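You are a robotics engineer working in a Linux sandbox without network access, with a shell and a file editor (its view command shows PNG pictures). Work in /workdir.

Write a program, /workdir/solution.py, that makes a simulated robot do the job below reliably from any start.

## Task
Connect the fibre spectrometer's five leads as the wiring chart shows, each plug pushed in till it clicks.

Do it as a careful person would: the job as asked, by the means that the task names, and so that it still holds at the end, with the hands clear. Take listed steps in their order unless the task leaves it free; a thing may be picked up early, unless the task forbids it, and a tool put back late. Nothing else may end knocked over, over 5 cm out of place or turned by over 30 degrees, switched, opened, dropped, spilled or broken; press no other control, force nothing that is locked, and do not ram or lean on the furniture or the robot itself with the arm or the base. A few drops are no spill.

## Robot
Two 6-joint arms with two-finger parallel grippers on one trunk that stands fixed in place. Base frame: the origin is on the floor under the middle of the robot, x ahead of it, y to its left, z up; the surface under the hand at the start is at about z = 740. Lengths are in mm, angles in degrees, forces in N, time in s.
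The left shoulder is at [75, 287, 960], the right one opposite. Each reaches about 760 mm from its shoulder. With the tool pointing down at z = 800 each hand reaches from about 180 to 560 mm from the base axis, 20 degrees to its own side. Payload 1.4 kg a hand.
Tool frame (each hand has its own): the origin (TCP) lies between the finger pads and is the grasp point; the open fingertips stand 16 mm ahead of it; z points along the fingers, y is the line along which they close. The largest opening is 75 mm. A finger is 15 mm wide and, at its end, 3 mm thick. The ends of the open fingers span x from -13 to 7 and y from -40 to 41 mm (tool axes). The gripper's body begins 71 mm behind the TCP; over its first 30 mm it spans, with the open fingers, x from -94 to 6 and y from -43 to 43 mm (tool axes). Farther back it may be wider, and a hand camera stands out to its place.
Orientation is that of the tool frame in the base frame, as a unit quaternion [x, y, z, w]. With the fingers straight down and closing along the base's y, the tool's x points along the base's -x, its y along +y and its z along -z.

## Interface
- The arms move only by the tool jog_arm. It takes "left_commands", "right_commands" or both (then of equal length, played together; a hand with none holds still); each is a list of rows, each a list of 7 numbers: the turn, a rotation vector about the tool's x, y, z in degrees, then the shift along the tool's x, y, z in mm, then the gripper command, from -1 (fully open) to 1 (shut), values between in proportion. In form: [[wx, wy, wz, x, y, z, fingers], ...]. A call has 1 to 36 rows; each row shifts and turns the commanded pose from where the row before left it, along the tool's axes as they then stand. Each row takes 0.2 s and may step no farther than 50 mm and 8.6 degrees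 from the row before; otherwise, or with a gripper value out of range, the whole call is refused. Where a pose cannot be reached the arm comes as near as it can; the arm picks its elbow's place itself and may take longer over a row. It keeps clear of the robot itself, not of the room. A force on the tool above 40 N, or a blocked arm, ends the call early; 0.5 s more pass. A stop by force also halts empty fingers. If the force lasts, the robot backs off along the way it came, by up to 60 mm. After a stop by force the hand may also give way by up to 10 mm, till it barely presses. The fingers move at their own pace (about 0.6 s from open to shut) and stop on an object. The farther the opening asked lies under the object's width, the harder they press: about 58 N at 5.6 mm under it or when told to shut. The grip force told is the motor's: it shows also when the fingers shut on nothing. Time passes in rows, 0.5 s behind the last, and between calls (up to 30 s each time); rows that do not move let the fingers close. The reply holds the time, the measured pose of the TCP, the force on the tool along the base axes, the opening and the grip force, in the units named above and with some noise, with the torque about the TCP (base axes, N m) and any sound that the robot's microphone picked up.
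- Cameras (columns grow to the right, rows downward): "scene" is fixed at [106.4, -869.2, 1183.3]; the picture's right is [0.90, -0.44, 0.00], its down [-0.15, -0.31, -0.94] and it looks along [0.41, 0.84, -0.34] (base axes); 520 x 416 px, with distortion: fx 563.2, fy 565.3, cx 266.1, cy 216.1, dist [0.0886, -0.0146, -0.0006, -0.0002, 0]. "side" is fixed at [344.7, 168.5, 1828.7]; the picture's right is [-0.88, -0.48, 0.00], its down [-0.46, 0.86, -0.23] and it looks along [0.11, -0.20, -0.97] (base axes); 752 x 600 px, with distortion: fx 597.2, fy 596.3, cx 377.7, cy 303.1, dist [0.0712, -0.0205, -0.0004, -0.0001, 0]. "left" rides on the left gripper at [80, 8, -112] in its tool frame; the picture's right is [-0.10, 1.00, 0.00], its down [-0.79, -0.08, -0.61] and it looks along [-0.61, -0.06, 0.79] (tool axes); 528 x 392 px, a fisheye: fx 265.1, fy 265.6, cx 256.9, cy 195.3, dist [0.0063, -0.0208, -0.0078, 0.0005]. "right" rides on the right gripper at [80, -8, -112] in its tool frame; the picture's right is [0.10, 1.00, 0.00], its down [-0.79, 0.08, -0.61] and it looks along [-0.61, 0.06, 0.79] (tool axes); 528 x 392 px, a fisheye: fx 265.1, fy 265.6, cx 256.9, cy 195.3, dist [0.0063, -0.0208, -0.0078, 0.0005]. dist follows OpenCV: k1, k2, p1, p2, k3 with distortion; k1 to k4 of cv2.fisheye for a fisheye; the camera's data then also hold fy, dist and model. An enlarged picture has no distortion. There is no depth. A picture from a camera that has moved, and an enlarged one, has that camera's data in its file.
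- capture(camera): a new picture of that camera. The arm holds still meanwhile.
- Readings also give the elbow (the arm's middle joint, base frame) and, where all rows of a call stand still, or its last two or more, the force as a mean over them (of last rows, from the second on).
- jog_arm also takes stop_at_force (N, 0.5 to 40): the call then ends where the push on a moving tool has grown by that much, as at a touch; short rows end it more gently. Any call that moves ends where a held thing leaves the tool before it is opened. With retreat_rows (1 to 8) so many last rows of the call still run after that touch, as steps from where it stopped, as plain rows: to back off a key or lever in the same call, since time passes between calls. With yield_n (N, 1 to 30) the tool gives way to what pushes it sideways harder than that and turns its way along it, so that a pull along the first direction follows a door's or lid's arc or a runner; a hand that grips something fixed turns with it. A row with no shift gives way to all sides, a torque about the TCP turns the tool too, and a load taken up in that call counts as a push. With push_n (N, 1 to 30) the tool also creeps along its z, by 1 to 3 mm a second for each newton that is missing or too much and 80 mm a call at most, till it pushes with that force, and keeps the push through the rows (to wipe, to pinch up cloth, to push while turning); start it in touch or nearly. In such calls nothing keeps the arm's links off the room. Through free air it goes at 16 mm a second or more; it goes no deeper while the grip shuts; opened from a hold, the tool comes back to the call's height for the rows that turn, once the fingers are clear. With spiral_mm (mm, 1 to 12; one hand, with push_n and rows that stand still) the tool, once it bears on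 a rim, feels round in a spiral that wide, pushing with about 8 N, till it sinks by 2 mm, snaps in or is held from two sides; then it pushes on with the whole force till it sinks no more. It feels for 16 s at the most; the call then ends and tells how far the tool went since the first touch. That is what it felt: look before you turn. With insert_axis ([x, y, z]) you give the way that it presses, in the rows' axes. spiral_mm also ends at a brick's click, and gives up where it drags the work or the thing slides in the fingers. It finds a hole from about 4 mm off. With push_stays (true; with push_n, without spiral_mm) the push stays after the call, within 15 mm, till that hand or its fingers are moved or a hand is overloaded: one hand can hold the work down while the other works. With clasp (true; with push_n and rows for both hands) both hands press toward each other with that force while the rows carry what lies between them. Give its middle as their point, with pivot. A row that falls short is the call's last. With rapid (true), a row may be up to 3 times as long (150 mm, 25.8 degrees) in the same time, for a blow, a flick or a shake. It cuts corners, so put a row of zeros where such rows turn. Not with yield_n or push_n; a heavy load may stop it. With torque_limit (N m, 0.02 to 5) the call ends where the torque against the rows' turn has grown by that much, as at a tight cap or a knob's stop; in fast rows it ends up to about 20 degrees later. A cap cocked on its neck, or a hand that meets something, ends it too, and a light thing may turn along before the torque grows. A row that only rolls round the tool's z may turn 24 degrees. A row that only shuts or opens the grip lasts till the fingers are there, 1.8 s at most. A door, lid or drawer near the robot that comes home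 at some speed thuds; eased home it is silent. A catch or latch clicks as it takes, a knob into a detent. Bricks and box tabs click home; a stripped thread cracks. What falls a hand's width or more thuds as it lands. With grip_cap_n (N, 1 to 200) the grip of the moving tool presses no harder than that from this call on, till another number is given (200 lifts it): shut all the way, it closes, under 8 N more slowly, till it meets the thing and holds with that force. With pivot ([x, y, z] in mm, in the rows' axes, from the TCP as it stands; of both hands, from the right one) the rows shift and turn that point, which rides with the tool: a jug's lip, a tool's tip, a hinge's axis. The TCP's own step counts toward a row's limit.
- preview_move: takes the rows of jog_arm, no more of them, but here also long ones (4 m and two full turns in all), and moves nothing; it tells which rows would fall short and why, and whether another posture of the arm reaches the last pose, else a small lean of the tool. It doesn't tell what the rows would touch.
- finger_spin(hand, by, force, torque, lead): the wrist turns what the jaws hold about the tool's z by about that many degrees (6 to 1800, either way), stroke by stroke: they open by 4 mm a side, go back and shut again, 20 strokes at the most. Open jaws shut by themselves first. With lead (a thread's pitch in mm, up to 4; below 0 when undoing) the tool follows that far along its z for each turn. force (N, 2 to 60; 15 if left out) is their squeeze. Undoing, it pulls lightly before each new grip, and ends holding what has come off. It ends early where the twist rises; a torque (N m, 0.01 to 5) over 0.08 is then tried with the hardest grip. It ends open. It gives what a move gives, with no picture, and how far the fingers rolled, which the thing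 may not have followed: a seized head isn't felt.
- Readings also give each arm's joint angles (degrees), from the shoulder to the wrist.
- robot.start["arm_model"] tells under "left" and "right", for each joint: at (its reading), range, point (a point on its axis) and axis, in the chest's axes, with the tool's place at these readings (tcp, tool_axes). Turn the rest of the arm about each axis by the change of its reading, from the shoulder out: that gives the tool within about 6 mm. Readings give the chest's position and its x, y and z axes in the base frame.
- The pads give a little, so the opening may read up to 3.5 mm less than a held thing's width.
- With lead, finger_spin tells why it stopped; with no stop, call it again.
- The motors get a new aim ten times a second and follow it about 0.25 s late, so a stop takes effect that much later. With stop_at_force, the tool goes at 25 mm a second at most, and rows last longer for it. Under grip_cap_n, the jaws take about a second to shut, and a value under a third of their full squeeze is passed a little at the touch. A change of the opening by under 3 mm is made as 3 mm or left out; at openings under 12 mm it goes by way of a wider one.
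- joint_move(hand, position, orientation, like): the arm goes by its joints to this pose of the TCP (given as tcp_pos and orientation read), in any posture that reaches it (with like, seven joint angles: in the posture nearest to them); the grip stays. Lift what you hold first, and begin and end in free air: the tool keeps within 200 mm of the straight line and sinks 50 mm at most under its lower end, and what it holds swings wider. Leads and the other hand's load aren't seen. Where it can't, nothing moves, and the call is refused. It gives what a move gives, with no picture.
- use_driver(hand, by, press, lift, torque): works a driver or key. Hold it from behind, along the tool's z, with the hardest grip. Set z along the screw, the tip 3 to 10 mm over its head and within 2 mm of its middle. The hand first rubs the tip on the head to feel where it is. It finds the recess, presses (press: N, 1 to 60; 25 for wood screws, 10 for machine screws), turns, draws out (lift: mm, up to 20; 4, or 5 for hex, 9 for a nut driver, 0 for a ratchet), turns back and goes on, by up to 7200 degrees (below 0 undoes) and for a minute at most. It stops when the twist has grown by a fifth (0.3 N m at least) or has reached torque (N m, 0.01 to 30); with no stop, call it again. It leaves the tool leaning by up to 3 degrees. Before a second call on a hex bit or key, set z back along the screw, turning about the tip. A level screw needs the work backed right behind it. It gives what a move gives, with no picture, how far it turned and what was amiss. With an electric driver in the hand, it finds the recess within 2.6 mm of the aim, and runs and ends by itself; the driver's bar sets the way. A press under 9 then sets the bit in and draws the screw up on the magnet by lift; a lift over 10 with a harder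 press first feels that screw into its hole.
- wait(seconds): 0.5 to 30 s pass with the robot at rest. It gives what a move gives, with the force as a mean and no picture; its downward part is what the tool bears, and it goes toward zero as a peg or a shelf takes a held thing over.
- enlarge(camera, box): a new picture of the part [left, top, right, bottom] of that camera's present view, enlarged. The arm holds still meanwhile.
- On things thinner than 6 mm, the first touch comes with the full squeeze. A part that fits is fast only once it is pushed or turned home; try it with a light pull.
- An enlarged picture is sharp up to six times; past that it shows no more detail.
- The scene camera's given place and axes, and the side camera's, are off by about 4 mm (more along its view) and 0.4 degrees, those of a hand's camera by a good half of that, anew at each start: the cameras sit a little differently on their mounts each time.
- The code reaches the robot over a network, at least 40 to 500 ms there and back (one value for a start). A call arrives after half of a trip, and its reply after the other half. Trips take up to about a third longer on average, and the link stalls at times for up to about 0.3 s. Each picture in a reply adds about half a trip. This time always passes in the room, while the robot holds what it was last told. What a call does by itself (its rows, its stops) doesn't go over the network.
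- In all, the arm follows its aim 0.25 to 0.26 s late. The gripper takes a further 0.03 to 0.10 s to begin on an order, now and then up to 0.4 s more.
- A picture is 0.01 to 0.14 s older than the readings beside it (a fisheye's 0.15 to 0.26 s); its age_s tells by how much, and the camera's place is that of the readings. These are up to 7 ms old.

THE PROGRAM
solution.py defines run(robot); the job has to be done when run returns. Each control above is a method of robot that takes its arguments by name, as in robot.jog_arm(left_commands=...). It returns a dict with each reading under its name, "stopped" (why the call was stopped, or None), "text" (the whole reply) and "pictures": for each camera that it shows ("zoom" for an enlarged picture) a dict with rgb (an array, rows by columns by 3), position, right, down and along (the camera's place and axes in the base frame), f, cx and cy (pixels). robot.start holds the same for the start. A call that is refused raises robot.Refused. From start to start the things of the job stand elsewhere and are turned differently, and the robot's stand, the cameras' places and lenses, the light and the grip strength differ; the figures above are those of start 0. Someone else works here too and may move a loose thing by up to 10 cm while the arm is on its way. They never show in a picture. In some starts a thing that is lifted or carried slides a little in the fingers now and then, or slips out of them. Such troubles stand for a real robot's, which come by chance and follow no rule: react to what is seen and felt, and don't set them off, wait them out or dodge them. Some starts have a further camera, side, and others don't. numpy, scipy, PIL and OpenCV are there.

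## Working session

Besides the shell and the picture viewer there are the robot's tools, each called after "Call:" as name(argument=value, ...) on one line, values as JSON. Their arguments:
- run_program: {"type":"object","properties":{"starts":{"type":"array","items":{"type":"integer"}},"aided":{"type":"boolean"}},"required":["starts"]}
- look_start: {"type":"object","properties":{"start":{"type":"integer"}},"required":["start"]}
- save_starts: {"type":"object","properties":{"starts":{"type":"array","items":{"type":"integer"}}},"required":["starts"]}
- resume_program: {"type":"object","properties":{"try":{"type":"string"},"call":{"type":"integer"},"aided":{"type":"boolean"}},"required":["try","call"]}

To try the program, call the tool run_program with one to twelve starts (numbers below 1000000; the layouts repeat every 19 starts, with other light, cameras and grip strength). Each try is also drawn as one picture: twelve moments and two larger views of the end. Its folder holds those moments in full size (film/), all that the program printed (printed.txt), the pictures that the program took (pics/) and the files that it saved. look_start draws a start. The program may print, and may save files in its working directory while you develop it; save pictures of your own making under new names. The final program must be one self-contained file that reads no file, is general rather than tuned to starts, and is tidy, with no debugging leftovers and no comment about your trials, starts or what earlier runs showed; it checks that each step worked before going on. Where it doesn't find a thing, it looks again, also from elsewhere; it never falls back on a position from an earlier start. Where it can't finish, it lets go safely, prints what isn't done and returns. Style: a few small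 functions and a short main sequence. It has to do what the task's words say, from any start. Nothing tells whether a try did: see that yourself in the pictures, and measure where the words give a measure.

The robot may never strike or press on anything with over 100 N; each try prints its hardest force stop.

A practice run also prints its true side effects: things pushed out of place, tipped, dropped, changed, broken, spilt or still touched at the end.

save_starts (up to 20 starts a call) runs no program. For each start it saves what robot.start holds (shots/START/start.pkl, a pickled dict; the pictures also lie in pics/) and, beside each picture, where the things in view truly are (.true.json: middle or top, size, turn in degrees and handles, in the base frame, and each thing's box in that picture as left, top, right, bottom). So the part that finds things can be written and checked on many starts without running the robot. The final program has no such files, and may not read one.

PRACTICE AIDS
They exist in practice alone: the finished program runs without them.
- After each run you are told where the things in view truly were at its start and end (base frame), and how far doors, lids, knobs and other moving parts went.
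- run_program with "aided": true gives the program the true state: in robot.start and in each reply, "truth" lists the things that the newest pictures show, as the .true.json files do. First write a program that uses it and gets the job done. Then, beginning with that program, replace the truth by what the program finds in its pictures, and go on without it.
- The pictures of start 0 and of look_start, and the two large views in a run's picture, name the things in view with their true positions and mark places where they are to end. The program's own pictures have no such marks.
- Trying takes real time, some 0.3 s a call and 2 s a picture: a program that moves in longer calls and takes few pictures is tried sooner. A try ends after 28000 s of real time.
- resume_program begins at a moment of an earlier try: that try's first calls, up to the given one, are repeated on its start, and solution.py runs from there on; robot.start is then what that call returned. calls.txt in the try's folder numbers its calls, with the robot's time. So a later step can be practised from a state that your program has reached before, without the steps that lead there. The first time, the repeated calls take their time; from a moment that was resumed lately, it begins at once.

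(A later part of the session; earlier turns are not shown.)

```bash
cd /workdir; ls; wc -l src/*.py; cat src/10_core.py src/20_row.py
```

```text
dev
pics
runs
shots
solution.py
src
src_v1
src_v2
start0
view
  144 src/10_core.py
  115 src/20_row.py
  168 src/30_plug.py
  253 src/40_arm.py
  113 src/50_survey.py
  138 src/60_plan.py
  158 src/70_hands.py
   75 src/80_run.py
 1164 total
"""Connects the fibre spectrometer's five leads as the wiring chart shows.

The units are screwed down in one row, so their fronts serve as the reference for everything. The row frame has
its origin on the bench under the LIGHT socket, x into the units, y to the left and z up. Each hand camera finds
its own pose in that frame, and with it the error of its arm's readings. Lengths are in mm, angles in degrees.
"""
from collections import Counter, namedtuple
from contextlib import suppress
from functools import cache
from itertools import islice, product

import cv2
import numpy as np
from numpy.linalg import inv, norm
from scipy import ndimage
from scipy.spatial.transform import Rotation

Unit = namedtuple("Unit", "left right height colour")
Socket = namedtuple("Socket", "colour name y")

UNITS = [Unit(222, 126, 75, (50, 50, 48)), Unit(83, -83, 100, (50, 70, 115)), Unit(-123, -231, 85, (135, 135, 130)),
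         Unit(-272, -438, 80, (68, 70, 72)), Unit(-480, -588, 75, (108, 110, 112))]
CHART = [Socket("black", "power unit OUT", 160), Socket("black", "light source POWER", 55),
         Socket("orange", "light source LIGHT", 0), Socket("orange", "sample sphere IN", -150),
         Socket("green", "light source SHUTTER", -55), Socket("green", "spectrometer SYNC", -299.2),
         Socket("blue", "sample sphere OUT", -205), Socket("blue", "spectrometer FIBRE", -355),
         Socket("red", "spectrometer DATA", -410), Socket("red", "mini computer DATA", -520)]
HOLES = {"black": (6.8, 6.8, 3.4), "orange": (4.8, 4.8, 2.4), "green": (13.5, 9.5, 0), "blue": (4.8, 4.8, 2.4),
         "red": (13.5, 6, 0)}
SOCKET_Z = 40
BENCH_Z = 740


class Failed(Exception):
    """A step did not work."""


# ---------------------------------------------------------------- geometry

def frame(shift=(0, 0, 0), turn=(0, 0, 0)):
    """The pose with this origin and rotation vector."""
    pose = np.eye(4)
    pose[:3, :3] = cv2.Rodrigues(np.radians(np.array(turn, float)))[0]
    pose[:3, 3] = shift
    return pose


def from_axes(origin, axes):
    return frame(origin, Rotation.from_matrix(np.transpose(axes)).as_rotvec(degrees=True))


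def nudge(six):
    return frame(six[:3], six[3:])


def between(a, b):
    """The nudge that takes pose a to pose b."""
    step = inv(a) @ b
    return np.r_[step[:3, 3], Rotation.from_matrix(step[:3, :3]).as_rotvec(degrees=True)]


def place(pose, points):
    return np.asarray(points, float) @ pose[:3, :3].T + pose[:3, 3]


def tool_pose(point, lean, yaw=0):
    """The tool at this point, its fingers leaning forward from straight down."""
    return frame(point, (0, 0, yaw)) @ frame(turn=(0, 180 - lean, 0))


def jacobian(function, x):
    base = function(x)
    return np.stack([(function(x + step) - base) * 100 for step in np.eye(len(x)) / 100], -1)


def fit(misfit, covariance, scales, start=0):
    """Robust least squares with a prior about zero; misfit gives one row per measurement, in sigmas."""
    x, prior = np.zeros(len(covariance)) + start, inv(covariance)
    for scale in scales:
        error, slope = misfit(x), jacobian(misfit, x)
        weight = 1 / (1 + (error ** 2).sum(1) / scale ** 2)
        information = prior + np.einsum("n,nki,nkj->ij", weight, slope, slope)
        x = x - np.linalg.solve(information, prior @ x + np.einsum("n,nki,nk->i", weight, slope, error))
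    return x, inv(information)


def lattice(centre, right, down, width, height, pitch):
    """Points that cover a rectangle like the pixels of a picture."""
    across, along = (np.arange(-round(size / 2 / pitch), round(size / 2 / pitch) + 1) * pitch
                     for size in (width, height))
    return np.add(centre, across[None, :, None] * right + along[:, None, None] * down)


def lookup(image, pixels):
    return cv2.remap(image, pixels.astype(np.float32), None, cv2.INTER_LINEAR, borderMode=cv2.BORDER_REPLICATE)


def peak_offset(before, at, after):
    return (before - after) / (2 * np.minimum(before - 2 * at + after, -1e-9))


def best_match(image, pattern):
    """How well a pattern matches, and where: in pixels to the right of and below the middle of the image."""
    match = cv2.matchTemplate(image, pattern, cv2.TM_CCOEFF_NORMED)
    _, best, _, (column, row) = cv2.minMaxLoc(match)
    if not (0 < row < match.shape[0] - 1 and 0 < column < match.shape[1] - 1):
        return 0, 0, 0
    return (best, column + peak_offset(*match[row, column - 1:column + 2]) - match.shape[1] // 2,
            row + peak_offset(*match[row - 1:row + 2, column]) - match.shape[0] // 2)


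class View:
    """A hand camera's picture, with the pose of the camera and the arm's readings at the time."""

    def __init__(self, picture, tool=None, angles=None, white=1):
        self.rgb = picture["rgb"].astype(np.float32)
        self.tool, self.angles, self.white = tool, angles, white
        self.focal = np.array([picture["f"], picture.get("fy", picture["f"])])
        self.fisheye = picture["dist"] if picture.get("model") == "fisheye" else None
        self.centre = np.array([picture["cx"], picture["cy"]]) - (0 if self.fisheye is None else 0.5)
        self.pose = from_axes(picture["position"], [picture[axis] for axis in ("right", "down", "along")])

    def pixels(self, points, pose=None):
        local = place(inv(self.pose if pose is None else pose), points)
        if self.fisheye is None:
            return local[..., :2] / np.maximum(local[..., 2:], 1) * self.focal + self.centre
        radius = norm(local[..., :2], axis=-1, keepdims=True) + 1e-9
        angle = np.minimum(np.arctan2(radius, local[..., 2:]), 1.4)
        bent = angle + sum(k * angle ** (2 * i + 3) for i, k in enumerate(self.fisheye))
        return local[..., :2] / radius * bent * self.focal + self.centre

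    def scale(self, point):
        """Pixels to the mm at this point."""
        return self.focal[0] / norm(point - self.pose[:3, 3])

    def shows(self, points):
        pixels = self.pixels(points)
        inside = ((pixels > 1) & (pixels < np.subtract(self.rgb.shape[1::-1], 2))).all(-1)
        return inside & (norm((pixels - self.centre) / self.focal, axis=-1) < (9 if self.fisheye is None else 0.88))

    def sample(self, points):
        return lookup(self.rgb, self.pixels(points))


# ---------------------------------------------------------------- finding the row of units

Mark = namedtuple("Mark", "centre down grey blur")
RIGHT, DOWN, NEARER = np.array([[0., -1, 0], [0, 0, -1], [-1, 0, 0]])
MARK_PITCH = 0.3


def rounded(y, z, width, height, radius, pitch):
    """How much of each pixel a rounded rectangle covers."""
    a, b = abs(y) - width / 2 + radius, abs(z) - height / 2 + radius
    distance = np.hypot(np.maximum(a, 0), np.maximum(b, 0)) + np.minimum(np.maximum(a, b), 0) - radius
    return np.clip(0.5 - distance / pitch, 0, 1)[..., None]


def draw_fronts(points, pitch):
    """The colours of the units' fronts, without their lettering."""
    y, z = points[..., 1], points[..., 2] - SOCKET_Z
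    image = np.full(points.shape, 90.)
    for unit in UNITS:
        image[(y < unit.left) & (y > unit.right)] = unit.colour
    for socket in CHART:
        for shape, grey in ((24.2, 22.2, 3.2), 40), ((23.2, 21.2, 2.8), 135), (HOLES[socket.colour], 45):
            image += (grey - image) * rounded(y - socket.y, z, *shape, pitch)
    return image.astype(np.float32)


def known_marks():
    """Each socket's plate, and the arrow above it on the unit's top."""
    marks = []
    for socket in CHART:
        unit = next(unit for unit in UNITS if unit.right < socket.y < unit.left)
        centre = np.array([0, socket.y, SOCKET_Z])
        plate = draw_fronts(lattice(centre, RIGHT, DOWN, 29, 27, MARK_PITCH), MARK_PITCH)
        x, y, _ = np.moveaxis(lattice((9.5, 0, 0), RIGHT, NEARER, 18, 11, MARK_PITCH), -1, 0)
        arrow = ((x < 12.3) & (abs(y) < (x - 5) * 0.69)).astype(np.float32)
        marks += [Mark(centre, DOWN, plate.mean(-1), 0),
                  Mark(np.array([9.5, socket.y, unit.height]), NEARER, arrow if unit.colour[0] < 90 else -arrow, 0)]
    return marks


def pixel_size(view, centre, down):
    """How many mm of a face one pixel covers, across and downward."""
    pixels = view.pixels([centre, centre + RIGHT, centre + down])
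    return 1 / (norm(pixels[1:] - pixels[0], axis=1) + 1e-6)


def find_mark(view, mark, reach):
    """The pixel at which a mark shows, within reach mm of where it is expected, and how sure that is; or None."""
    size = pixel_size(view, mark.centre, mark.down)
    height, width = (np.array(mark.grey.shape) - 1) * MARK_PITCH
    corners = [mark.centre + a * width * RIGHT + b * height * mark.down for a, b in product((-.5, .5), repeat=2)]
    facing = (view.pose[:3, 3] - mark.centre) @ np.cross(mark.down, RIGHT) > 0
    if not facing or size.max() > height / 6 or not view.shows(corners).all():
        return None
    seen = view.sample(lattice(mark.centre, RIGHT, mark.down, width + 2 * reach, height + 2 * reach, MARK_PITCH))
    blur = 0.8 * np.sqrt(np.maximum(size ** 2 - mark.blur ** 2, 0.01)) / MARK_PITCH
    best, across, along = best_match(seen.mean(-1), cv2.GaussianBlur(mark.grey, (0, 0), blur[0], sigmaY=blur[1]))
    if best < 0.8:
        return None
    pixel = view.pixels(mark.centre + (across * RIGHT + along * mark.down) * MARK_PITCH)
    return pixel, 0.15 + 0.08 / size.min() + 2 * (1 - best)


def learn_lettering(view, marks):
    """Adds patches of the lettering in a registered view to the marks; they stay in sight when plugs hide plates."""
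    for unit, z in product(UNITS, (16, 62)):
        for y in np.arange(unit.right + 13, unit.left - 12, 11):
            centre = np.array([0., y, z])
            points = lattice(centre, RIGHT, DOWN, 16, 13, MARK_PITCH)
            if view.shows(points).all() and all(norm(mark.centre - centre) > 1 for mark in marks):
                grey = view.sample(points).mean(-1)
                borders = np.r_[grey[:3], grey[-3:]]
                if grey.std() > max(0.12 * grey.mean(), 3 * borders.std()):
                    marks.append(Mark(centre, DOWN, grey, pixel_size(view, centre, DOWN)))


def locate(view, marks, covariance, hint=None):
    """Corrects the view's pose by the marks in it. Gives the nudge, its covariance and how many marks agree."""
    guess, step, spread, agreeing = view.pose, np.zeros(6), covariance, 0
    centres = np.array([mark.centre for mark in marks])
    slope = jacobian(lambda six: place(guess @ nudge(six) @ inv(guess), centres), step)
    if hint is not None:
        view.pose = hint
    for _ in range(3):
        reach = np.clip(3 * np.sqrt(np.einsum("nki,ij,nkj->n", slope, spread, slope)), 2, 16)
        found = [(mark.centre, *hit) for mark, far in zip(marks, reach) if (hit := find_mark(view, mark, far))]
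        if len(found) < 2:
            break
        points, pixels, sigmas = map(np.array, zip(*found))

        def misfit(six):
            return (view.pixels(points, guess @ nudge(six)) - pixels) / sigmas[:, None]
        step, spread = fit(misfit, covariance, (30, 10, 5, 2.5, 2.5))
        agreeing = int((norm(misfit(step), axis=1) < 3).sum())
        view.pose = guess @ nudge(step)
        view.found = (points, pixels, sigmas, misfit(step))  # DEV
    return step, spread, agreeing


def search_unit(view, unit):
    """Likely poses of the camera in the row frame, the best first, from a view whose pose is in the base frame."""
    middle = np.array([0, (unit.left + unit.right) / 2, SOCKET_Z])

    def detail(image):
        return cv2.GaussianBlur(image, (0, 0), 1) - 0.7 * cv2.GaussianBlur(image, (0, 0), 8)
    pattern = detail(draw_fronts(lattice(middle, RIGHT, DOWN, 150, 36, 2), 2))
    guesses = []
    for x, roll in product(range(380, 660, 12), (-5, 0, 5)):
        rolled = frame((x, view.pose[1, 3], BENCH_Z + SOCKET_Z), (roll, 0, 0))
        seen = view.sample(place(rolled, lattice((0, 0, 0), RIGHT, DOWN, 640, 180, 2)))
        best, across, along = best_match(detail(seen), pattern)
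        guesses.append((best, inv(rolled @ frame(2 * (across * RIGHT + along * DOWN) - middle)) @ view.pose))
    return [pose for _, pose in sorted(guesses, key=lambda guess: -guess[0])[:4]]
```

```bash
cd /workdir; cat src/30_plug.py src/40_arm.py
```

```text
# ---------------------------------------------------------------- finding plugs

# A plug's frame has its origin in the middle of the body's front face, with x along the metal nose.
Plug = namedtuple("Plug", "colour pose")
Shape = namedtuple("Shape", "width nose hue")
SHAPES = {"black": Shape(13, 10, None), "orange": Shape(13, 14, 40), "green": Shape(17, 13, 148),
          "blue": Shape(13, 14, 218), "red": Shape(17, 9, 0)}
PLUG_LENGTH, PLUG_HEIGHT, PLUG_CORNER = 28, 13, 2.6
PLUG_MIDDLE = np.array([-PLUG_LENGTH / 2, 0, 0])


def likeness(view, colour):
    """For each pixel, how much it looks like a lead of this colour."""
    red, green, blue = cv2.split(np.log(cv2.GaussianBlur(view.rgb, (0, 0), 0.7) / view.white + 6))
    chroma = red - (green + blue) / 2 + 0.866j * (green - blue)
    if SHAPES[colour].hue is None:
        return (5.6 - np.maximum(np.maximum(red, green), blue)) * np.clip(2.2 - 4 * abs(chroma), 0, 1)
    off = abs(np.angle(chroma * np.exp(-1j * np.radians(SHAPES[colour].hue)), deg=True))
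    return (abs(chroma) * np.clip((24 if SHAPES[colour].hue < 90 else 38) / 10 - off / 10, 0, 1)).astype(np.float32)


@cache
def surfaces(shape):
    """Points on the plug's body, on its boot, and around the first bit of its cable."""
    turn, rise = np.meshgrid(np.radians(np.arange(0, 91, 15)), np.radians(np.arange(0, 91, 15)))
    octant = np.stack([np.cos(turn) * np.cos(rise), np.sin(turn) * np.cos(rise), np.sin(rise)], -1).reshape(-1, 3)
    corner = np.array([PLUG_LENGTH, shape.width, PLUG_HEIGHT]) / 2 + PLUG_CORNER * (octant - 1)
    body = np.concatenate([corner * signs for signs in product((-1, 1), repeat=3)]) + PLUG_MIDDLE
    around = np.radians(np.arange(0, 360, 10))

    def ring(back, radius):
        return np.stack([np.full(36, -PLUG_LENGTH - back), radius * np.cos(around), radius * np.sin(around)], -1)
    return body, np.r_[ring(0, 4.5), ring(10, 3)], np.r_[ring(10, 2.6), ring(25, 2.6)]


def outline(view, shape, pose, spacing=1.):
    """Points of the plug's frame that lie on its silhouette, and the outward directions there in the picture."""
    parts = surfaces(shape)
    pixels = [view.pixels(place(pose, part)).astype(np.float32) for part in parts]
    hulls = [cv2.convexHull(part, returnPoints=False).ravel() for part in pixels]
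    points, normals, scale = [], [], view.scale(pose[:3, 3])
    for i in (0, 1):
        ring = np.r_[hulls[i], hulls[i][0]]
        sides = np.diff(pixels[i][ring], axis=0)
        run = np.r_[0, np.cumsum(norm(sides, axis=1))]
        for at in np.interp(np.arange(0, run[-1] - 1e-3, spacing * scale), run, np.arange(len(run))):
            k, part = int(at), at % 1
            pixel = (pixels[i][ring[k]] + part * sides[k]).tolist()
            if all(cv2.pointPolygonTest(pixels[j][hulls[j]], pixel, True) < -0.4 * scale for j in (1 - i, 2)):
                points.append(parts[i][ring[k]] * (1 - part) + parts[i][ring[k + 1]] * part)
                normals.append(np.array([sides[k][1], -sides[k][0]]) / norm(sides[k]))
    return np.array(points), np.array(normals)


def search_plug(view, like, shape, poses, shifts, band=1.3):
    """The best of these poses, each tried with all these shifts, by the contrast along its outline."""
    results = []
    for pose in poses:
        points, normals = outline(view, shape, pose, 1.5)
        pixels = view.pixels(place(pose, points) + shifts[:, None])
        normals = normals * max(band * view.scale(pose[:3, 3]), 1.8)
        scores = np.clip((lookup(like, pixels - normals) - lookup(like, pixels + normals)) / 0.45, -1, 1).mean(1)
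        results.append((scores.max(), frame(shifts[scores.argmax()]) @ pose))
    return max(results, key=lambda result: result[0])[1]


def find_edges(view, like, pixels, normals, reach):
    """How far along each normal the plug's edge lies, in pixels, and whether there is a clear one."""
    steps = np.arange(-int(reach) - 3, int(reach) + 4)
    lines = pixels[:, None] + steps[None, :, None] * normals[:, None]
    beside = normals[:, None, ::-1] * (1, -1)
    colours, kind = (np.mean([lookup(image, lines + k * beside) for k in range(-2, 3)], 0) for image in (view.rgb, like))
    change = norm(ndimage.gaussian_filter1d(colours, 1, axis=1, order=1), axis=-1)
    drop = np.clip(kind[:, :-6] - kind[:, 6:], 0, 0.6)
    before, at, after = change[:, 2:-4], change[:, 3:-3], change[:, 4:-2]
    merit = np.sqrt(at) * drop * (at >= before) * (at > after) * (drop > 0.1) * (at > 1.5)
    best = np.arange(len(pixels)), merit.argmax(1)
    return steps[3:-3][best[1]] + peak_offset(before[best], at[best], after[best]), merit[best] > 0


def refine_plug(view, like, shape, pose, expected, doubt, reaches=(1.6, 0.8, 0.5)):
    """Fits the plug's outline to the picture. Gives its pose, and the share of the outline that agrees."""
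    share = 0
    for reach in reaches:
        points, normals = outline(view, shape, pose, 0.7)
        pixels, scale = view.pixels(place(pose, points)), view.scale(pose[:3, 3])
        distance, clear = find_edges(view, like, pixels, normals, max(reach * scale, 2))
        if clear.sum() < 10:
            return pose, 0
        edges, sigma, start = pixels + distance[:, None] * normals, 0.5 + 0.04 * scale, between(expected, pose)

        def misfit(six):
            off = (view.pixels(place(expected @ nudge(six), points)) - edges) * normals
            return off[clear].sum(1, keepdims=True) / sigma
        six, _ = fit(misfit, np.diag(np.square(doubt)), (4 * reach, 1.5, 1.5), start)
        pose, share = expected @ nudge(six), (abs(misfit(six)) < 2).sum() / len(points)
    dbg('plug', view, shape, pose, edges[clear], normals[clear], misfit(six), share)  # DEV
    return pose, share


def heading(pose):
    return np.degrees(np.arctan2(pose[1, 0], pose[0, 0]))


def lying(middle, yaw, roll=0):
    """The pose of a level plug."""
    return frame(middle, (0, 0, yaw)) @ frame(-PLUG_MIDDLE, (roll, 0, 0))


def blobs(view, colour, points):
    """Those of these points on the bench at which something has a plug's colour and size, the likeliest first."""
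    like = lookup(likeness(view, colour), view.pixels(points))
    thick, broad = (cv2.morphologyEx(like, cv2.MORPH_OPEN, cv2.getStructuringElement(cv2.MORPH_ELLIPSE, (size, size)))
                    for size in (5, 17))
    strength = cv2.GaussianBlur(thick - broad, (0, 0), 3) * view.shows(points)
    peaks = (strength == ndimage.maximum_filter(strength, 15)) & (strength > 0.2)
    dbg('blobs', view, colour, points, strength, peaks)  # DEV
    return points[peaks][np.argsort(-strength[peaks])]


def plug_on_bench(view, colour, near):
    """The pose of the plug that lies near this point, seen from above, and the share of its outline that agrees."""
    like, shape, results = likeness(view, colour), SHAPES[colour], []
    shifts = lattice((0, 0, 0), NEARER, RIGHT, 10, 10, 0.5).reshape(-1, 3)
    poses = [lying((*near[:2], PLUG_HEIGHT / 2), yaw) for yaw in range(0, 360, 12)]
    rough = search_plug(view, like, shape, poses, 3 * shifts, 1.6)
    x, y, _ = place(rough, PLUG_MIDDLE)
    for (height, roll), flip in product({shape.width: 90, PLUG_HEIGHT: 0}.items(), (0, 180)):
        poses = [lying((x, y, height / 2), heading(rough) + flip + turn, roll) for turn in range(-10, 11, 2)]
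        pose = search_plug(view, like, shape, poses, shifts, 0.6)
        pose, share = refine_plug(view, like, shape, pose, pose, (5, 5, 0.5, 3, 2, 10))
        spine = lookup(like, view.pixels(place(pose, lattice((-22, 0, 0), RIGHT, NEARER, 2, 44, 1)))) - np.median(like)
        share *= np.median(spine) > (0.45 if shape.hue is None else 0.25)
        results.append((share + 0.08 * pose[2, 2] + 0.5 * spine[PLUG_LENGTH + 2:].mean(), pose, share))
    return max(results, key=lambda result: result[0])[1:]


def plug_close_up(view, colour, expected):
    """The same for a plug that lies just before the fingers."""
    like, shape = likeness(view, colour), SHAPES[colour]
    middle = place(expected, PLUG_MIDDLE)
    poses = [frame(middle, (0, 0, turn)) @ frame(-middle) @ expected for turn in range(-12, 13, 3)]
    shifts = lattice((0, 0, 0), *view.pose[:3, :2].T, 36, 20, 1).reshape(-1, 3)
    pose = search_plug(view, like, shape, poses, shifts, 1)
    return refine_plug(view, like, shape, pose, expected, (2, 2, 2, 3, 2, 10))


def plug_in_hand(view, colour, expected):
    """The same for a held plug, seen against the bench. Its top mirrors the fingers, so there darkness tells it."""
    coloured, light = likeness(view, colour), np.log(cv2.GaussianBlur(view.rgb, (0, 0), 1) + 6).mean(-1)
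    dark = np.minimum(np.percentile(light[len(light) // 2:], 80) - light, 0.55)
    poses = [expected @ frame(PLUG_MIDDLE, (0, pitch, 0)) @ frame(-PLUG_MIDDLE) for pitch in range(-20, 17, 2)]
    pose, slides = expected, np.outer(np.arange(-7, 5, 0.4), expected[:3, 2])
    for _ in range(2):
        low, high = view.pixels(place(pose, [(-PLUG_LENGTH, 0, -2), (-PLUG_LENGTH, 0, 5)]))[:, 1]
        rear = np.clip((high - np.arange(len(view.rgb))) / (high - low), 0, 1)[:, None]
        like = (rear * coloured + (1 - rear) * dark).astype(np.float32)
        pose = search_plug(view, like, SHAPES[colour], poses, slides, 0.5)
    return refine_plug(view, like, SHAPES[colour], pose, expected, (0.8, 0.4, 2, 0.15, 5, 0.1), (0.8, 0.5, 0.4))


def plug_in_socket(view, colour, home):
    """The same for a plug that sticks in a socket."""
    like = likeness(view, colour)
    pose = search_plug(view, like, SHAPES[colour], [home], np.outer(np.arange(-3, 14, 0.5), NEARER))
    return refine_plug(view, like, SHAPES[colour], pose, home, (5, 1, 0.05, 0.5, 0.2, 1))


# ---------------------------------------------------------------- the arms

FINGERTIP = np.array([5., 0, 16])  # midway between the tips' lower corners, in the tool frame
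WIDE_OPEN = 75


class Arm:
    """One arm: moves it in the row frame and keeps an estimate of how its readings are off.

    The estimate has six joint offsets, six numbers for the base in the row frame, and six for the play that is
    left over at the hand, which is forgotten as the hand moves on.
    """
    JOINTS = [0, 1, 3, 4, 5, 6]
    STIFFNESS = np.array([3300, 6400, 6300, 232, 200, 230])  # N mm a degree
    PLAY = np.diag([0] * 12 + [1.5, 2, 1.5, 0.4, 0.3, 0.4]) ** 2
    DOUBT = np.diag([1.5, 1.5, 1.5, 3, 3, 3, 40, 40, 8, 0.7, 1, 3] + [0] * 6) ** 2 + PLAY

    def __init__(self, robot, side, marks):
        self.robot, self.side, self.marks = robot, side, marks
        self.sign = 1 if side == "left" else -1
        self.reply = robot.start
        model = robot.start["arm_model"][side]
        self.chest = frame(robot.start["chest position"])
        self.axes, self.points, self.zero, self.limits = (np.array(model[key])[self.JOINTS]
                                                          for key in ("axis", "point", "at", "range"))
        self.tool = from_axes(model["tcp"], model["tool_axes"])
        self.command, self.opening, self.sounds, self.at_rest = self.reading(), WIDE_OPEN, "", True
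        self.lens = View(robot.start["pictures"][side])
        self.mount = inv(self.reading()) @ self.lens.pose
        self.white = np.ones(3, np.float32)
        self.seat = np.eye(4)
        self.base = np.eye(4)
        self.errors = np.zeros(18)
        self.covariance = self.DOUBT

    def call(self, control, **arguments):
        try:
            reply = getattr(self.robot, control)(**arguments)
        except self.robot.Refused as refusal:
            raise Failed(f"{control} was refused ({refusal})") from refusal
        self.sounds += str(reply.get("heard") or "")
        if reply.get("heard") or reply.get("stopped"): log('!!', reply.get("heard"), reply.get("stopped"))  # DEV
        return reply

    def read(self, name):
        return np.array(self.reply[f"{self.side}_{name}"])

    def reading(self):
        return frame(self.read("tcp_pos"), Rotation.from_quat(self.read("orientation")).as_rotvec(degrees=True))

    def angles(self):
        return self.read("joint angles")[self.JOINTS]

    def forward(self, angles):
        pose = self.chest
        for axis, point, angle in zip(self.axes, self.points, angles - self.zero):
            turn = frame(point, axis * angle)
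            turn[:3, 3] -= turn[:3, :3] @ point
            pose = pose @ turn
        return pose @ self.tool

    def inverse(self, pose):
        """The joint angles that come nearest to a pose in the base frame."""
        angles = np.array([10., 25, 110, 10, 90, 0])
        for _ in range(25):
            def miss(trial):
                return between(pose, self.forward(trial)) * [1, 1, 1, 4, 4, 4]
            slope = jacobian(miss, angles)
            step = np.linalg.solve(slope.T @ slope + 0.02 * np.eye(6), slope.T @ miss(angles))
            angles = np.clip(angles - step * min(1, 25 / (norm(step) + 1e-9)), *self.limits.T)
            if norm(step) < 0.05:
                break
        return angles

    def correction(self, angles, errors):
        """What takes a read pose to the true one in the row frame, apart from the play."""
        return self.base @ nudge(errors[6:12]) @ self.forward(angles + errors[:6]) @ inv(self.forward(angles))

    def pose(self):
        """The true pose of the tool."""
        return self.correction(self.angles(), self.errors) @ self.reading() @ nudge(self.errors[12:]) @ self.seat

    def reading_for(self, pose):
        """What the readings will be when the tool truly is at this pose."""
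        pose = pose @ inv(nudge(self.errors[12:]) @ self.seat)
        reading = inv(self.correction(self.angles(), self.errors)) @ pose
        return inv(self.correction(self.inverse(reading), self.errors)) @ pose

    def row(self, step):
        return [*step[3:].tolist(), *step[:3].tolist(), 1 - 2 * float(self.opening) / WIDE_OPEN]

    def reaches(self, pose):
        """Whether the arm gets there with its elbow well bent, and clear of the trunk."""
        reading = self.reading_for(pose)
        angles, rows = self.inverse(reading), {f"{self.side}_commands": [self.row(between(self.command, reading))]}
        return (norm(between(reading, self.forward(angles))) < 1 and angles[2] > 50
                and abs(self.limits - angles[:, None]).min() > 4
                and (reading[0, 3] > 380 or "robot's body" not in self.call("preview_move", **rows)["text"]))

    def give(self, point, force):
        """How far the command has to lead the tool for it to exert a force at a point, both in the tool frame."""
        angles = self.angles()
        here = inv(self.forward(angles))
        levers = np.degrees(jacobian(lambda trial: place(here @ self.forward(trial), point), angles))
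        return here @ self.forward(angles + force @ levers / self.STIFFNESS)

    def lead(self, command):
        return norm(between(self.reading(), command)[:3])

    def send(self, *poses, pace=30):
        """Takes the commanded pose through these poses of the base frame, pace mm a row."""
        rows, before = [], self.reading()
        for pose in poses:
            whole = between(self.command, pose)
            for left in range(int(max(norm(whole[:3]) / pace, norm(whole[3:]) / 6)) + 1, 0, -1):
                step = between(self.command, pose) / left
                rows.append(self.row(step))
                self.command = self.command @ nudge(step)
        rows += [self.row(np.zeros(6))] * 2
        self.at_rest = False
        for first in range(0, len(rows), 36):
            self.reply = self.call("jog_arm", **{f"{self.side}_commands": rows[first:first + 36]})
            if self.reply["stopped"] or "out of reach" in self.reply["text"]:
                self.command = self.reading()
                raise Failed(f"the {self.side} arm could not finish a move")
        self.forget(0.97 * np.exp(-norm(between(before, self.reading()) * [1, 1, 1, 3, 3, 3]) / 150))

    def forget(self, kept):
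        fade = np.r_[np.ones(12), np.full(6, kept)]
        self.errors = self.errors * fade
        self.covariance = self.covariance * np.outer(fade, fade) + (1 - kept ** 2) * self.PLAY

    def move(self, *poses, **options):
        self.send(*map(self.reading_for, poses), **options)

    def trim(self, pose, **options):
        """A short move that also makes up for how far the tool trails its command."""
        self.send(self.reading_for(pose) @ inv(self.reading()) @ self.command, **options)

    def set_fingers(self, opening):
        self.opening = opening
        self.send(self.command)
        return self.read("finger_gap")

    def hover(self, point, lean, yaw=0):
        """Goes to a pose to look from or, if that is out of reach, to one nearer the middle of the arm's range."""
        inward = 1 if place(inv(self.base), point)[0] > 350 or lean < 20 else -1
        for k in inward * np.arange(10):
            pose = tool_pose(point + 8 * k * NEARER, lean + 2 * k, yaw)
            if self.reaches(pose):
                break
        with suppress(Failed):
            self.move(pose)

    def settle(self):
        """Waits in free air till the arm has come to rest."""
        for _ in range(8):
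            if not self.at_rest:
                before, self.reply = self.reading(), self.call("wait", seconds=0.5)
                self.at_rest = self.lead(before) < 0.4
        if self.lead(self.command) > 7:  # a stop has reset the command
            log('resync', between(self.reading(), self.command))  # DEV
            self.command = self.reading()

    def picture(self, point=None, half=0):
        """A new view: the whole picture, or an enlargement of half pixels around a point of the tool frame."""
        if point is None:
            picture = self.call("capture", camera=self.side)["pictures"][self.side]
        else:
            size = np.array(self.lens.rgb.shape[1::-1])
            middle = np.clip(self.lens.pixels(place(self.seat, point), self.mount), half, size - half)
            box = [int(edge) for edge in (*(middle - half), *(middle + half))]
            picture = self.call("enlarge", camera=self.side, box=box)["pictures"]["zoom"]
        view = View(picture, self.reading(), self.angles(), self.white)
        view.pose = inv(self.seat) @ self.mount
        return view

    def look(self, point=None, half=0):
        """A new view, registered in the row frame; an enlarged one is centred on a point of that frame."""
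        self.settle()
        view = self.picture(None if point is None else place(inv(self.pose()), point), half)
        if self.register(view) < 3 and point is None:
            self.covariance = self.covariance + 16 * self.PLAY
            log('wider', self.register(view), view.step)  # DEV
            #FINAL self.register(view)
        return view

    def sighted(self):
        """The tool's pose by the camera alone, since the readings miss how the arm bends under a push."""
        view = self.picture()
        on_tool, view.pose = view.pose, self.pose() @ view.pose
        locate(view, self.marks, np.diag([4, 4, 4, 1, 1, 1]) ** 2)
        return view.pose @ inv(on_tool)

    def register(self, view, guess=None):
        """Gives a view its true pose, and learns the arm's errors from it. Tells how many marks were seen."""
        def camera(errors):
            return self.correction(view.angles, errors) @ view.tool @ nudge(errors[12:]) @ self.mount
        view.pose = expected = camera(self.errors)
        slope = jacobian(lambda errors: between(expected, camera(errors)), self.errors)
        prior = slope @ self.covariance @ slope.T
        step, spread, agreeing = locate(view, self.marks, prior, guess)
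        view.step, view.spread, view.agreeing = step, spread, agreeing  # DEV
        if agreeing >= 3:
            gain = self.covariance @ slope.T @ inv(prior)
            self.covariance = self.covariance - gain @ (prior - spread) @ gain.T
            for _ in range(3):
                self.errors = self.errors + gain @ (step - between(expected, camera(self.errors)))
        view.pose = camera(self.errors)
        return agreeing

    def find_row(self, unit, y):
        """Looks for a unit from y, and from beside that if need be, to get the first fix on the row."""
        for aside, x in ((0, 370), (80, 330), (-80, 400), (160, 350), (-160, 350)):
            self.send(tool_pose((x, y + aside, BENCH_Z + 210), 38))
            self.settle()
            view = self.picture()
            view.pose = read = view.tool @ self.mount
            for guess in search_unit(view, unit):
                self.base = frame((*-inv(guess @ inv(read))[:2, 3], -BENCH_Z))
                kept = self.errors, self.covariance
                if self.register(view, guess) >= 4:
                    return
                self.errors, self.covariance = kept
        raise Failed("the units were not found")

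    def relearn(self, views):
        """Works the errors out afresh from these views, starting from the present estimate."""
        self.covariance = self.DOUBT
        for view in views:
            self.forget(0)
            self.register(view)

    def find_fingertips(self):
        """Measures how the open fingers sit before the camera. Tells whether both tips were seen."""
        view, tips = self.picture(FINGERTIP, 85), []
        sight = FINGERTIP - view.pose[:3, 3]
        right, down = np.array([0., 1, 0]), np.array([-sight[2], 0, sight[0]]) / norm(sight)
        for sign in (-1, 1):
            tip = FINGERTIP + right * sign * self.read("finger_gap") / 2
            out, low, _ = np.moveaxis(lattice((0, 0, 0), sign * np.eye(3)[0], np.eye(3)[1], 12, 12, 0.15), -1, 0)
            finger = (low > -0.25) & (out > -0.17 * low) & (out < 2.7 + 0.8 * low)
            best, across, along = best_match(view.sample(lattice(tip, right, down, 26, 26, 0.15)).mean(-1),
                                             cv2.GaussianBlur(-finger.astype(np.float32), (0, 0), 1))
            log('tip', best, across * .15, along * .15)  # DEV
            if best < 0.85:
                return False
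            tips.append(tip + 0.15 * (across * right + along * down) - view.pose[:3, 3])
        middle = view.pose[:3, 3] + np.mean(tips, 0) * self.read("finger_gap") / norm(tips[1] - tips[0])
        self.seat = self.seat @ frame(middle - FINGERTIP)
        return True
```

```bash
cd /workdir; cat src/50_survey.py src/60_plan.py
```

```text
def park(arm):
    rest = tool_pose((300, arm.sign * 480, BENCH_Z + 230), 25)
    if norm(between(arm.command, rest)) > 1:
        arm.send(rest)


def make_way(arms, arm):
    """Parks the other arm, so that this one has the bench to itself."""
    park(arms[arm is arms[0]])
    return arm


def calibrate(arm, unit, y):
    """Finds the row, learns the arm's errors and the lettering on this side, and measures the fingers' place."""
    arm.find_row(unit, y)
    middle, views, lettered = (unit.left + unit.right) / 2, [], []
    for x, out, z, lean, yaw in ((-45, -60, 170, 25, 0), (-45, 130, 170, 25, 10), (-95, 170, 110, 42, 0),
                                 (-95, 45, 110, 42, 0), (-95, -45, 110, 42, 0), (-95, -175, 110, 42, 0),
                                 (-160, -60, 70, 40, 25), (-160, 90, 70, 40, -25)):
        arm.hover((x, middle + arm.sign * out, z), lean, arm.sign * yaw)
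        views.append(arm.look())
        if lean > 40:
            lettered.append(arm.look((0, middle + arm.sign * out, SOCKET_Z), 75))
    arm.relearn(lettered + views)
    for view in lettered:
        if locate(view, arm.marks[:2 * len(CHART)], Arm.PLAY[12:, 12:] / 10)[2] >= 2:
            learn_lettering(view, arm.marks)
    for out in (300, 200, 100, 0, -100):
        arm.hover((-190, middle + arm.sign * out, 190), 0)
        if arm.find_fingertips():
            break
    else:
        raise Failed(f"the {arm.side} fingertips were not seen")
    bench = [view.sample(lattice((-30, view.pose[1, 3], 0), RIGHT, NEARER, 200, 40, 4)) for view in views]
    white = np.median(bench, (0, 1, 2))
    arm.white = white / white.mean()
    log(arm.side, 'base', arm.base[:3, 3], arm.errors[:12], arm.seat[:3, 3], arm.white, len(arm.marks))  # DEV


# ---------------------------------------------------------------- what lies where

def home(socket):
    """The pose of a plug that is pushed fully into this socket."""
    return frame((0, socket.y, SOCKET_Z))


def middle(plug):
    return place(plug.pose, PLUG_MIDDLE)


def on_bench(plug):
    return plug.pose[2, 3] < SOCKET_Z / 2


class Bench:
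    """The loose plugs that have been seen, and the sockets that are done."""

    def __init__(self):
        self.loose, self.done, self.setbacks, self.shifts = [], set(), Counter(), Counter()

    def open_sockets(self, colour=None):
        return [socket for socket in CHART if socket not in self.done and colour in (None, socket.colour)]

    def plugs(self, colour):
        return sorted((plug for plug in self.loose if plug.colour == colour), key=lambda plug: -middle(plug)[1])

    def besides(self, plug):
        return [other for other in self.loose if other is not plug]

    def note(self, plug):
        """Takes a sighting in, in place of older ones that it contradicts."""
        same = [other for other in self.loose if other.colour == plug.colour and norm(middle(other) - middle(plug)) > 10]
        others = [other for other in self.loose if other.colour != plug.colour]
        self.loose = others + [plug, *same][:len(self.open_sockets(plug.colour))]

    def survey(self, arm, y, span, nearer=False):
        """Looks down on the bench within span of y, along the units or nearer the robot. Gives the plugs seen."""
        arm.opening = WIDE_OPEN
        arm.hover((-190 if nearer else -130, y, 200), 0 if nearer else 10)
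        view, centre, seen = arm.look(), np.array([-190 if nearer else -85, y, PLUG_HEIGHT / 2]), []
        plugged = [view.pixels(place(home(socket), PLUG_MIDDLE)) for socket in self.done]

        def covered(point):
            return (abs(point - centre) < (105, span, SOCKET_Z / 2)).all()
        self.loose = [plug for plug in self.loose if not covered(middle(plug))]
        for colour in filter(self.open_sockets, SHAPES):
            points = [point for point in blobs(view, colour, lattice(centre, RIGHT, NEARER, 2 * span + 60, 270, 2))
                      if covered(point) and all(norm(view.pixels(point) - pixel) > 12 for pixel in plugged)
                      and not any(point[0] > -3 and unit.right - 9 < point[1] < unit.left + 9 for unit in UNITS)]
            for point in points[:4]:
                pose, share = plug_on_bench(arm.look(point, 40), colour, point)
                log('seen', colour, point[:2], between(np.eye(4), pose), share, err(colour, pose))  # DEV
                if share > 0.55:
                    seen.append(Plug(colour, pose))
                    self.note(seen[-1])
        return seen

    def check(self, arm, socket):
        """Looks down on a socket. It stays done only if its plug is seen to be home."""
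        for aside in (0, 25, -25):
            arm.hover((-40, socket.y + aside, 115), 22)
            arm.look()
            pose, share = plug_in_socket(arm.look(place(home(socket), PLUG_MIDDLE), 60), socket.colour, home(socket))
            log('check', socket.name, between(home(socket), pose), share)  # DEV
            if socket not in self.done:
                break
            if share > 0.4 and pose[0, 3] > -2:
                return
        self.done.discard(socket)
        if share > 0.4:
            self.note(Plug(socket.colour, pose))


# ---------------------------------------------------------------- choosing what to do next

Grip = namedtuple("Grip", "lean back skew")
Step = namedtuple("Step", "arm plug grip socket shift")
GRIPS = sorted((Grip(*grip) for grip in product((46, 40, 34), (0, 4, 8), (0, -10, 10, -20, 20))),
               key=lambda grip: 1.2 * grip.back + 0.8 * abs(grip.skew) - grip.lean)
PUSHING_GRIPS = [Grip(lean, -3, 0) for lean in (60, 55, 50, 45)]  # the flatter the hand, the harder it can push
SHIFTING_GRIPS = [Grip(lean, back, turn + skew) for back, skew, turn, lean  # the last ones take the cable
                  in product((0, 8, 30), (0, -20, 20, -35, 35), (0, 180), (30, 46, 10))]
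SLACK_SPAN = 200  # a lead whose plugs are farther apart than this drags the loose one along


def grip_pose(grip):
    """The tool in the plug's frame. The fingertips stay just above the plug's underside."""
    return tool_pose((-15.5 - grip.back, 0, -4.3), grip.lean, grip.skew) @ frame(-FINGERTIP)


def drawn_back(pose, distance):
    return pose @ frame((0, 0, -distance))


def raised(pose, z):
    return frame((0, 0, max(z - pose[2, 3], 0))) @ pose


def upright(pose):
    return frame(pose[:3, 3], (0, 0, heading(pose)))


def opening_for(plug, grip):
    return 18 if grip.back > 20 else SHAPES[plug.colour].width + 11 + 25 * abs(np.sin(np.radians(grip.skew)))


@cache
def hand_points(opening):
    """Points all over the fingers, and on the camera's corners, in the tool frame."""
    points = list(product((76, 100), (-20, 20), (-108, -132)))
    for z in np.linspace(16, -70, 18):
        front, thick = np.interp(z, (-55, -35, 0, 16), (-102, -50, -13, -6)), np.interp(z, (-55, -10, 16), (24, 7, 3))
        across = opening / 2 + np.linspace(0, thick, 3)
        points += product(np.linspace(6, front, int(2 - front / 7)), np.r_[across, -across], [z])
    return np.array(points)


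def obstacles(bench, plug):
    """Boxes, each as its pose and half its size, around the units, the sphere's dome and all plugs but this one."""
    boxes = [(frame((60, (unit.left + unit.right) / 2, 0)), (60, (unit.left - unit.right) / 2, unit.height))
             for unit in UNITS] + [(frame((58, -177, 0)), (36, 36, 132))]
    plugs = bench.besides(plug) + [Plug(socket.colour, home(socket)) for socket in bench.done]
    return boxes + [(other.pose @ frame(PLUG_MIDDLE), (20, SHAPES[other.colour].width / 2 - 1, PLUG_HEIGHT / 2 - 1))
                    for other in plugs]


def has_room(arm, pose, opening, boxes):
    points = place(pose, hand_points(opening))
    return (all((abs(place(inv(box), points)) - half).max(1).min() > 3 for box, half in boxes)
            and all(map(arm.reaches, (raised(drawn_back(pose, 55), 100), drawn_back(pose, 55), pose))))


def find_grip(arm, bench, plug, socket, shift):
    """A grip with which the arm can take the plug and, unless it is only to be shifted, plug it in; or None."""
    boxes, width = obstacles(bench, plug), SHAPES[plug.colour].width
    if not on_bench(plug):
        return next((grip for grip in PUSHING_GRIPS
                     if has_room(arm, plug.pose @ grip_pose(grip), opening_for(plug, grip), boxes)), None)
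    if abs(plug.pose[2, 2]) < 0.7 and not shift:
        return None

    @cache
    def fits(grip):
        return shift or has_room(arm, home(socket) @ grip_pose(grip), width + 8, boxes)
    grips = (grip for grip in (SHIFTING_GRIPS if shift else GRIPS) if fits(grip._replace(skew=0))
             and has_room(arm, upright(plug.pose) @ grip_pose(grip), opening_for(plug, grip), boxes))
    return [None, *islice(grips, 1 + bench.setbacks[plug.colour] % 4)][-1]


def cover(socket, pose):
    """How much a plug in this socket and its hanging cable are in the way of taking one that lies so: 0 to 1."""
    x, y, _ = place(pose, [PLUG_MIDDLE, 3 * PLUG_MIDDLE]).T
    return max(np.interp(abs(y - socket.y), (25, 55), (1, 0)) * np.interp(x, (-180, -60), (0.1, 1))) ** 2


def free_spots(bench, plug, socket):
    """Places to lay a plug down, the best first: nearby, and clear of the other leads now and later."""
    tails = [place(other.pose, np.outer(range(0, 140, 10), NEARER)) for other in bench.besides(plug)]

    def cost(spot):
        return (3000 * sum(cover(other, lying(spot, 0)) for other in CHART if other != socket)
                + norm(spot - middle(plug)) + abs(spot[1] - socket.y) / 2 + max(spot[0] + 100, 0)
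                - 20 * norm(np.reshape(tails, (-1, 3)) - spot, axis=1).min(initial=30))
    centre = (-120, (socket.y + middle(plug)[1]) / 2, PLUG_HEIGHT / 2)
    return sorted(lattice(centre, NEARER, RIGHT, 120, 240, 20).reshape(-1, 3), key=cost)


def stretch(arm, y):
    """How far a place in the row lies to the side of the arm's shoulder."""
    return abs(y - place(arm.base @ arm.chest, arm.points[0])[1])


def nearer_arm(arms, y):
    return make_way(arms, min(arms, key=lambda arm: stretch(arm, y)))


def pairings(bench):
    """Each loose plug with its socket: the left plug of a lead goes to the left socket."""
    for colour in SHAPES:
        plugs, sockets = bench.plugs(colour), bench.open_sockets(colour)
        if len(plugs) == 1:
            sockets.sort(key=lambda socket: abs(socket.y - middle(plugs[0])[1]))
        yield from zip(plugs, sockets)


def choose(arms, bench):
    """The next step: to plug a plug in, or to shift one that lies awkwardly or in the way."""
    def strain(arm, plug, socket):
        return (sum(max(stretch(arm, y) - 250, 0) for y in (socket.y, middle(plug)[1]))
                + 0.2 * norm(middle(plug) - arm.pose()[:3, 3]))

    def cost(plug, socket):
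        others, spot, goal = bench.besides(plug), middle(plug), home(socket)[:3, 3]
        harm = sum(cover(socket, other.pose) for other in others)
        urgency = sum(cover(other, plug.pose) for other in bench.open_sockets() if other != socket)
        drag = sum(200 + norm(spot - goal) + 2 * max(norm(middle(other) - goal) - SLACK_SPAN, 0)
                   for other in others if other.colour == plug.colour)
        return on_bench(plug), (4000 * harm - 300 * urgency + drag + 300 * bench.setbacks[plug.colour] - 2 * spot[0]
                                + min(strain(arm, plug, socket) for arm in arms))

    def steps(plug, socket, shift):
        for arm in sorted(arms, key=lambda arm: strain(arm, plug, socket)):
            if grip := find_grip(arm, bench, plug, socket, shift):
                yield Step(arm, plug, grip, socket, shift)
    pairs = sorted(pairings(bench), key=lambda pair: cost(*pair))
    for step in (step for pair in pairs for step in steps(*pair, False)):
        in_the_way = [(plug, socket) for plug, socket in pairs if plug is not step.plug and on_bench(step.plug)
                      and cover(step.socket, plug.pose) > 0.35 * (1 + bench.shifts[socket])]
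        return next((first for pair in in_the_way for first in steps(*pair, True)), step)
    return next((step for pair in pairs for step in steps(*pair, True)), None)
```

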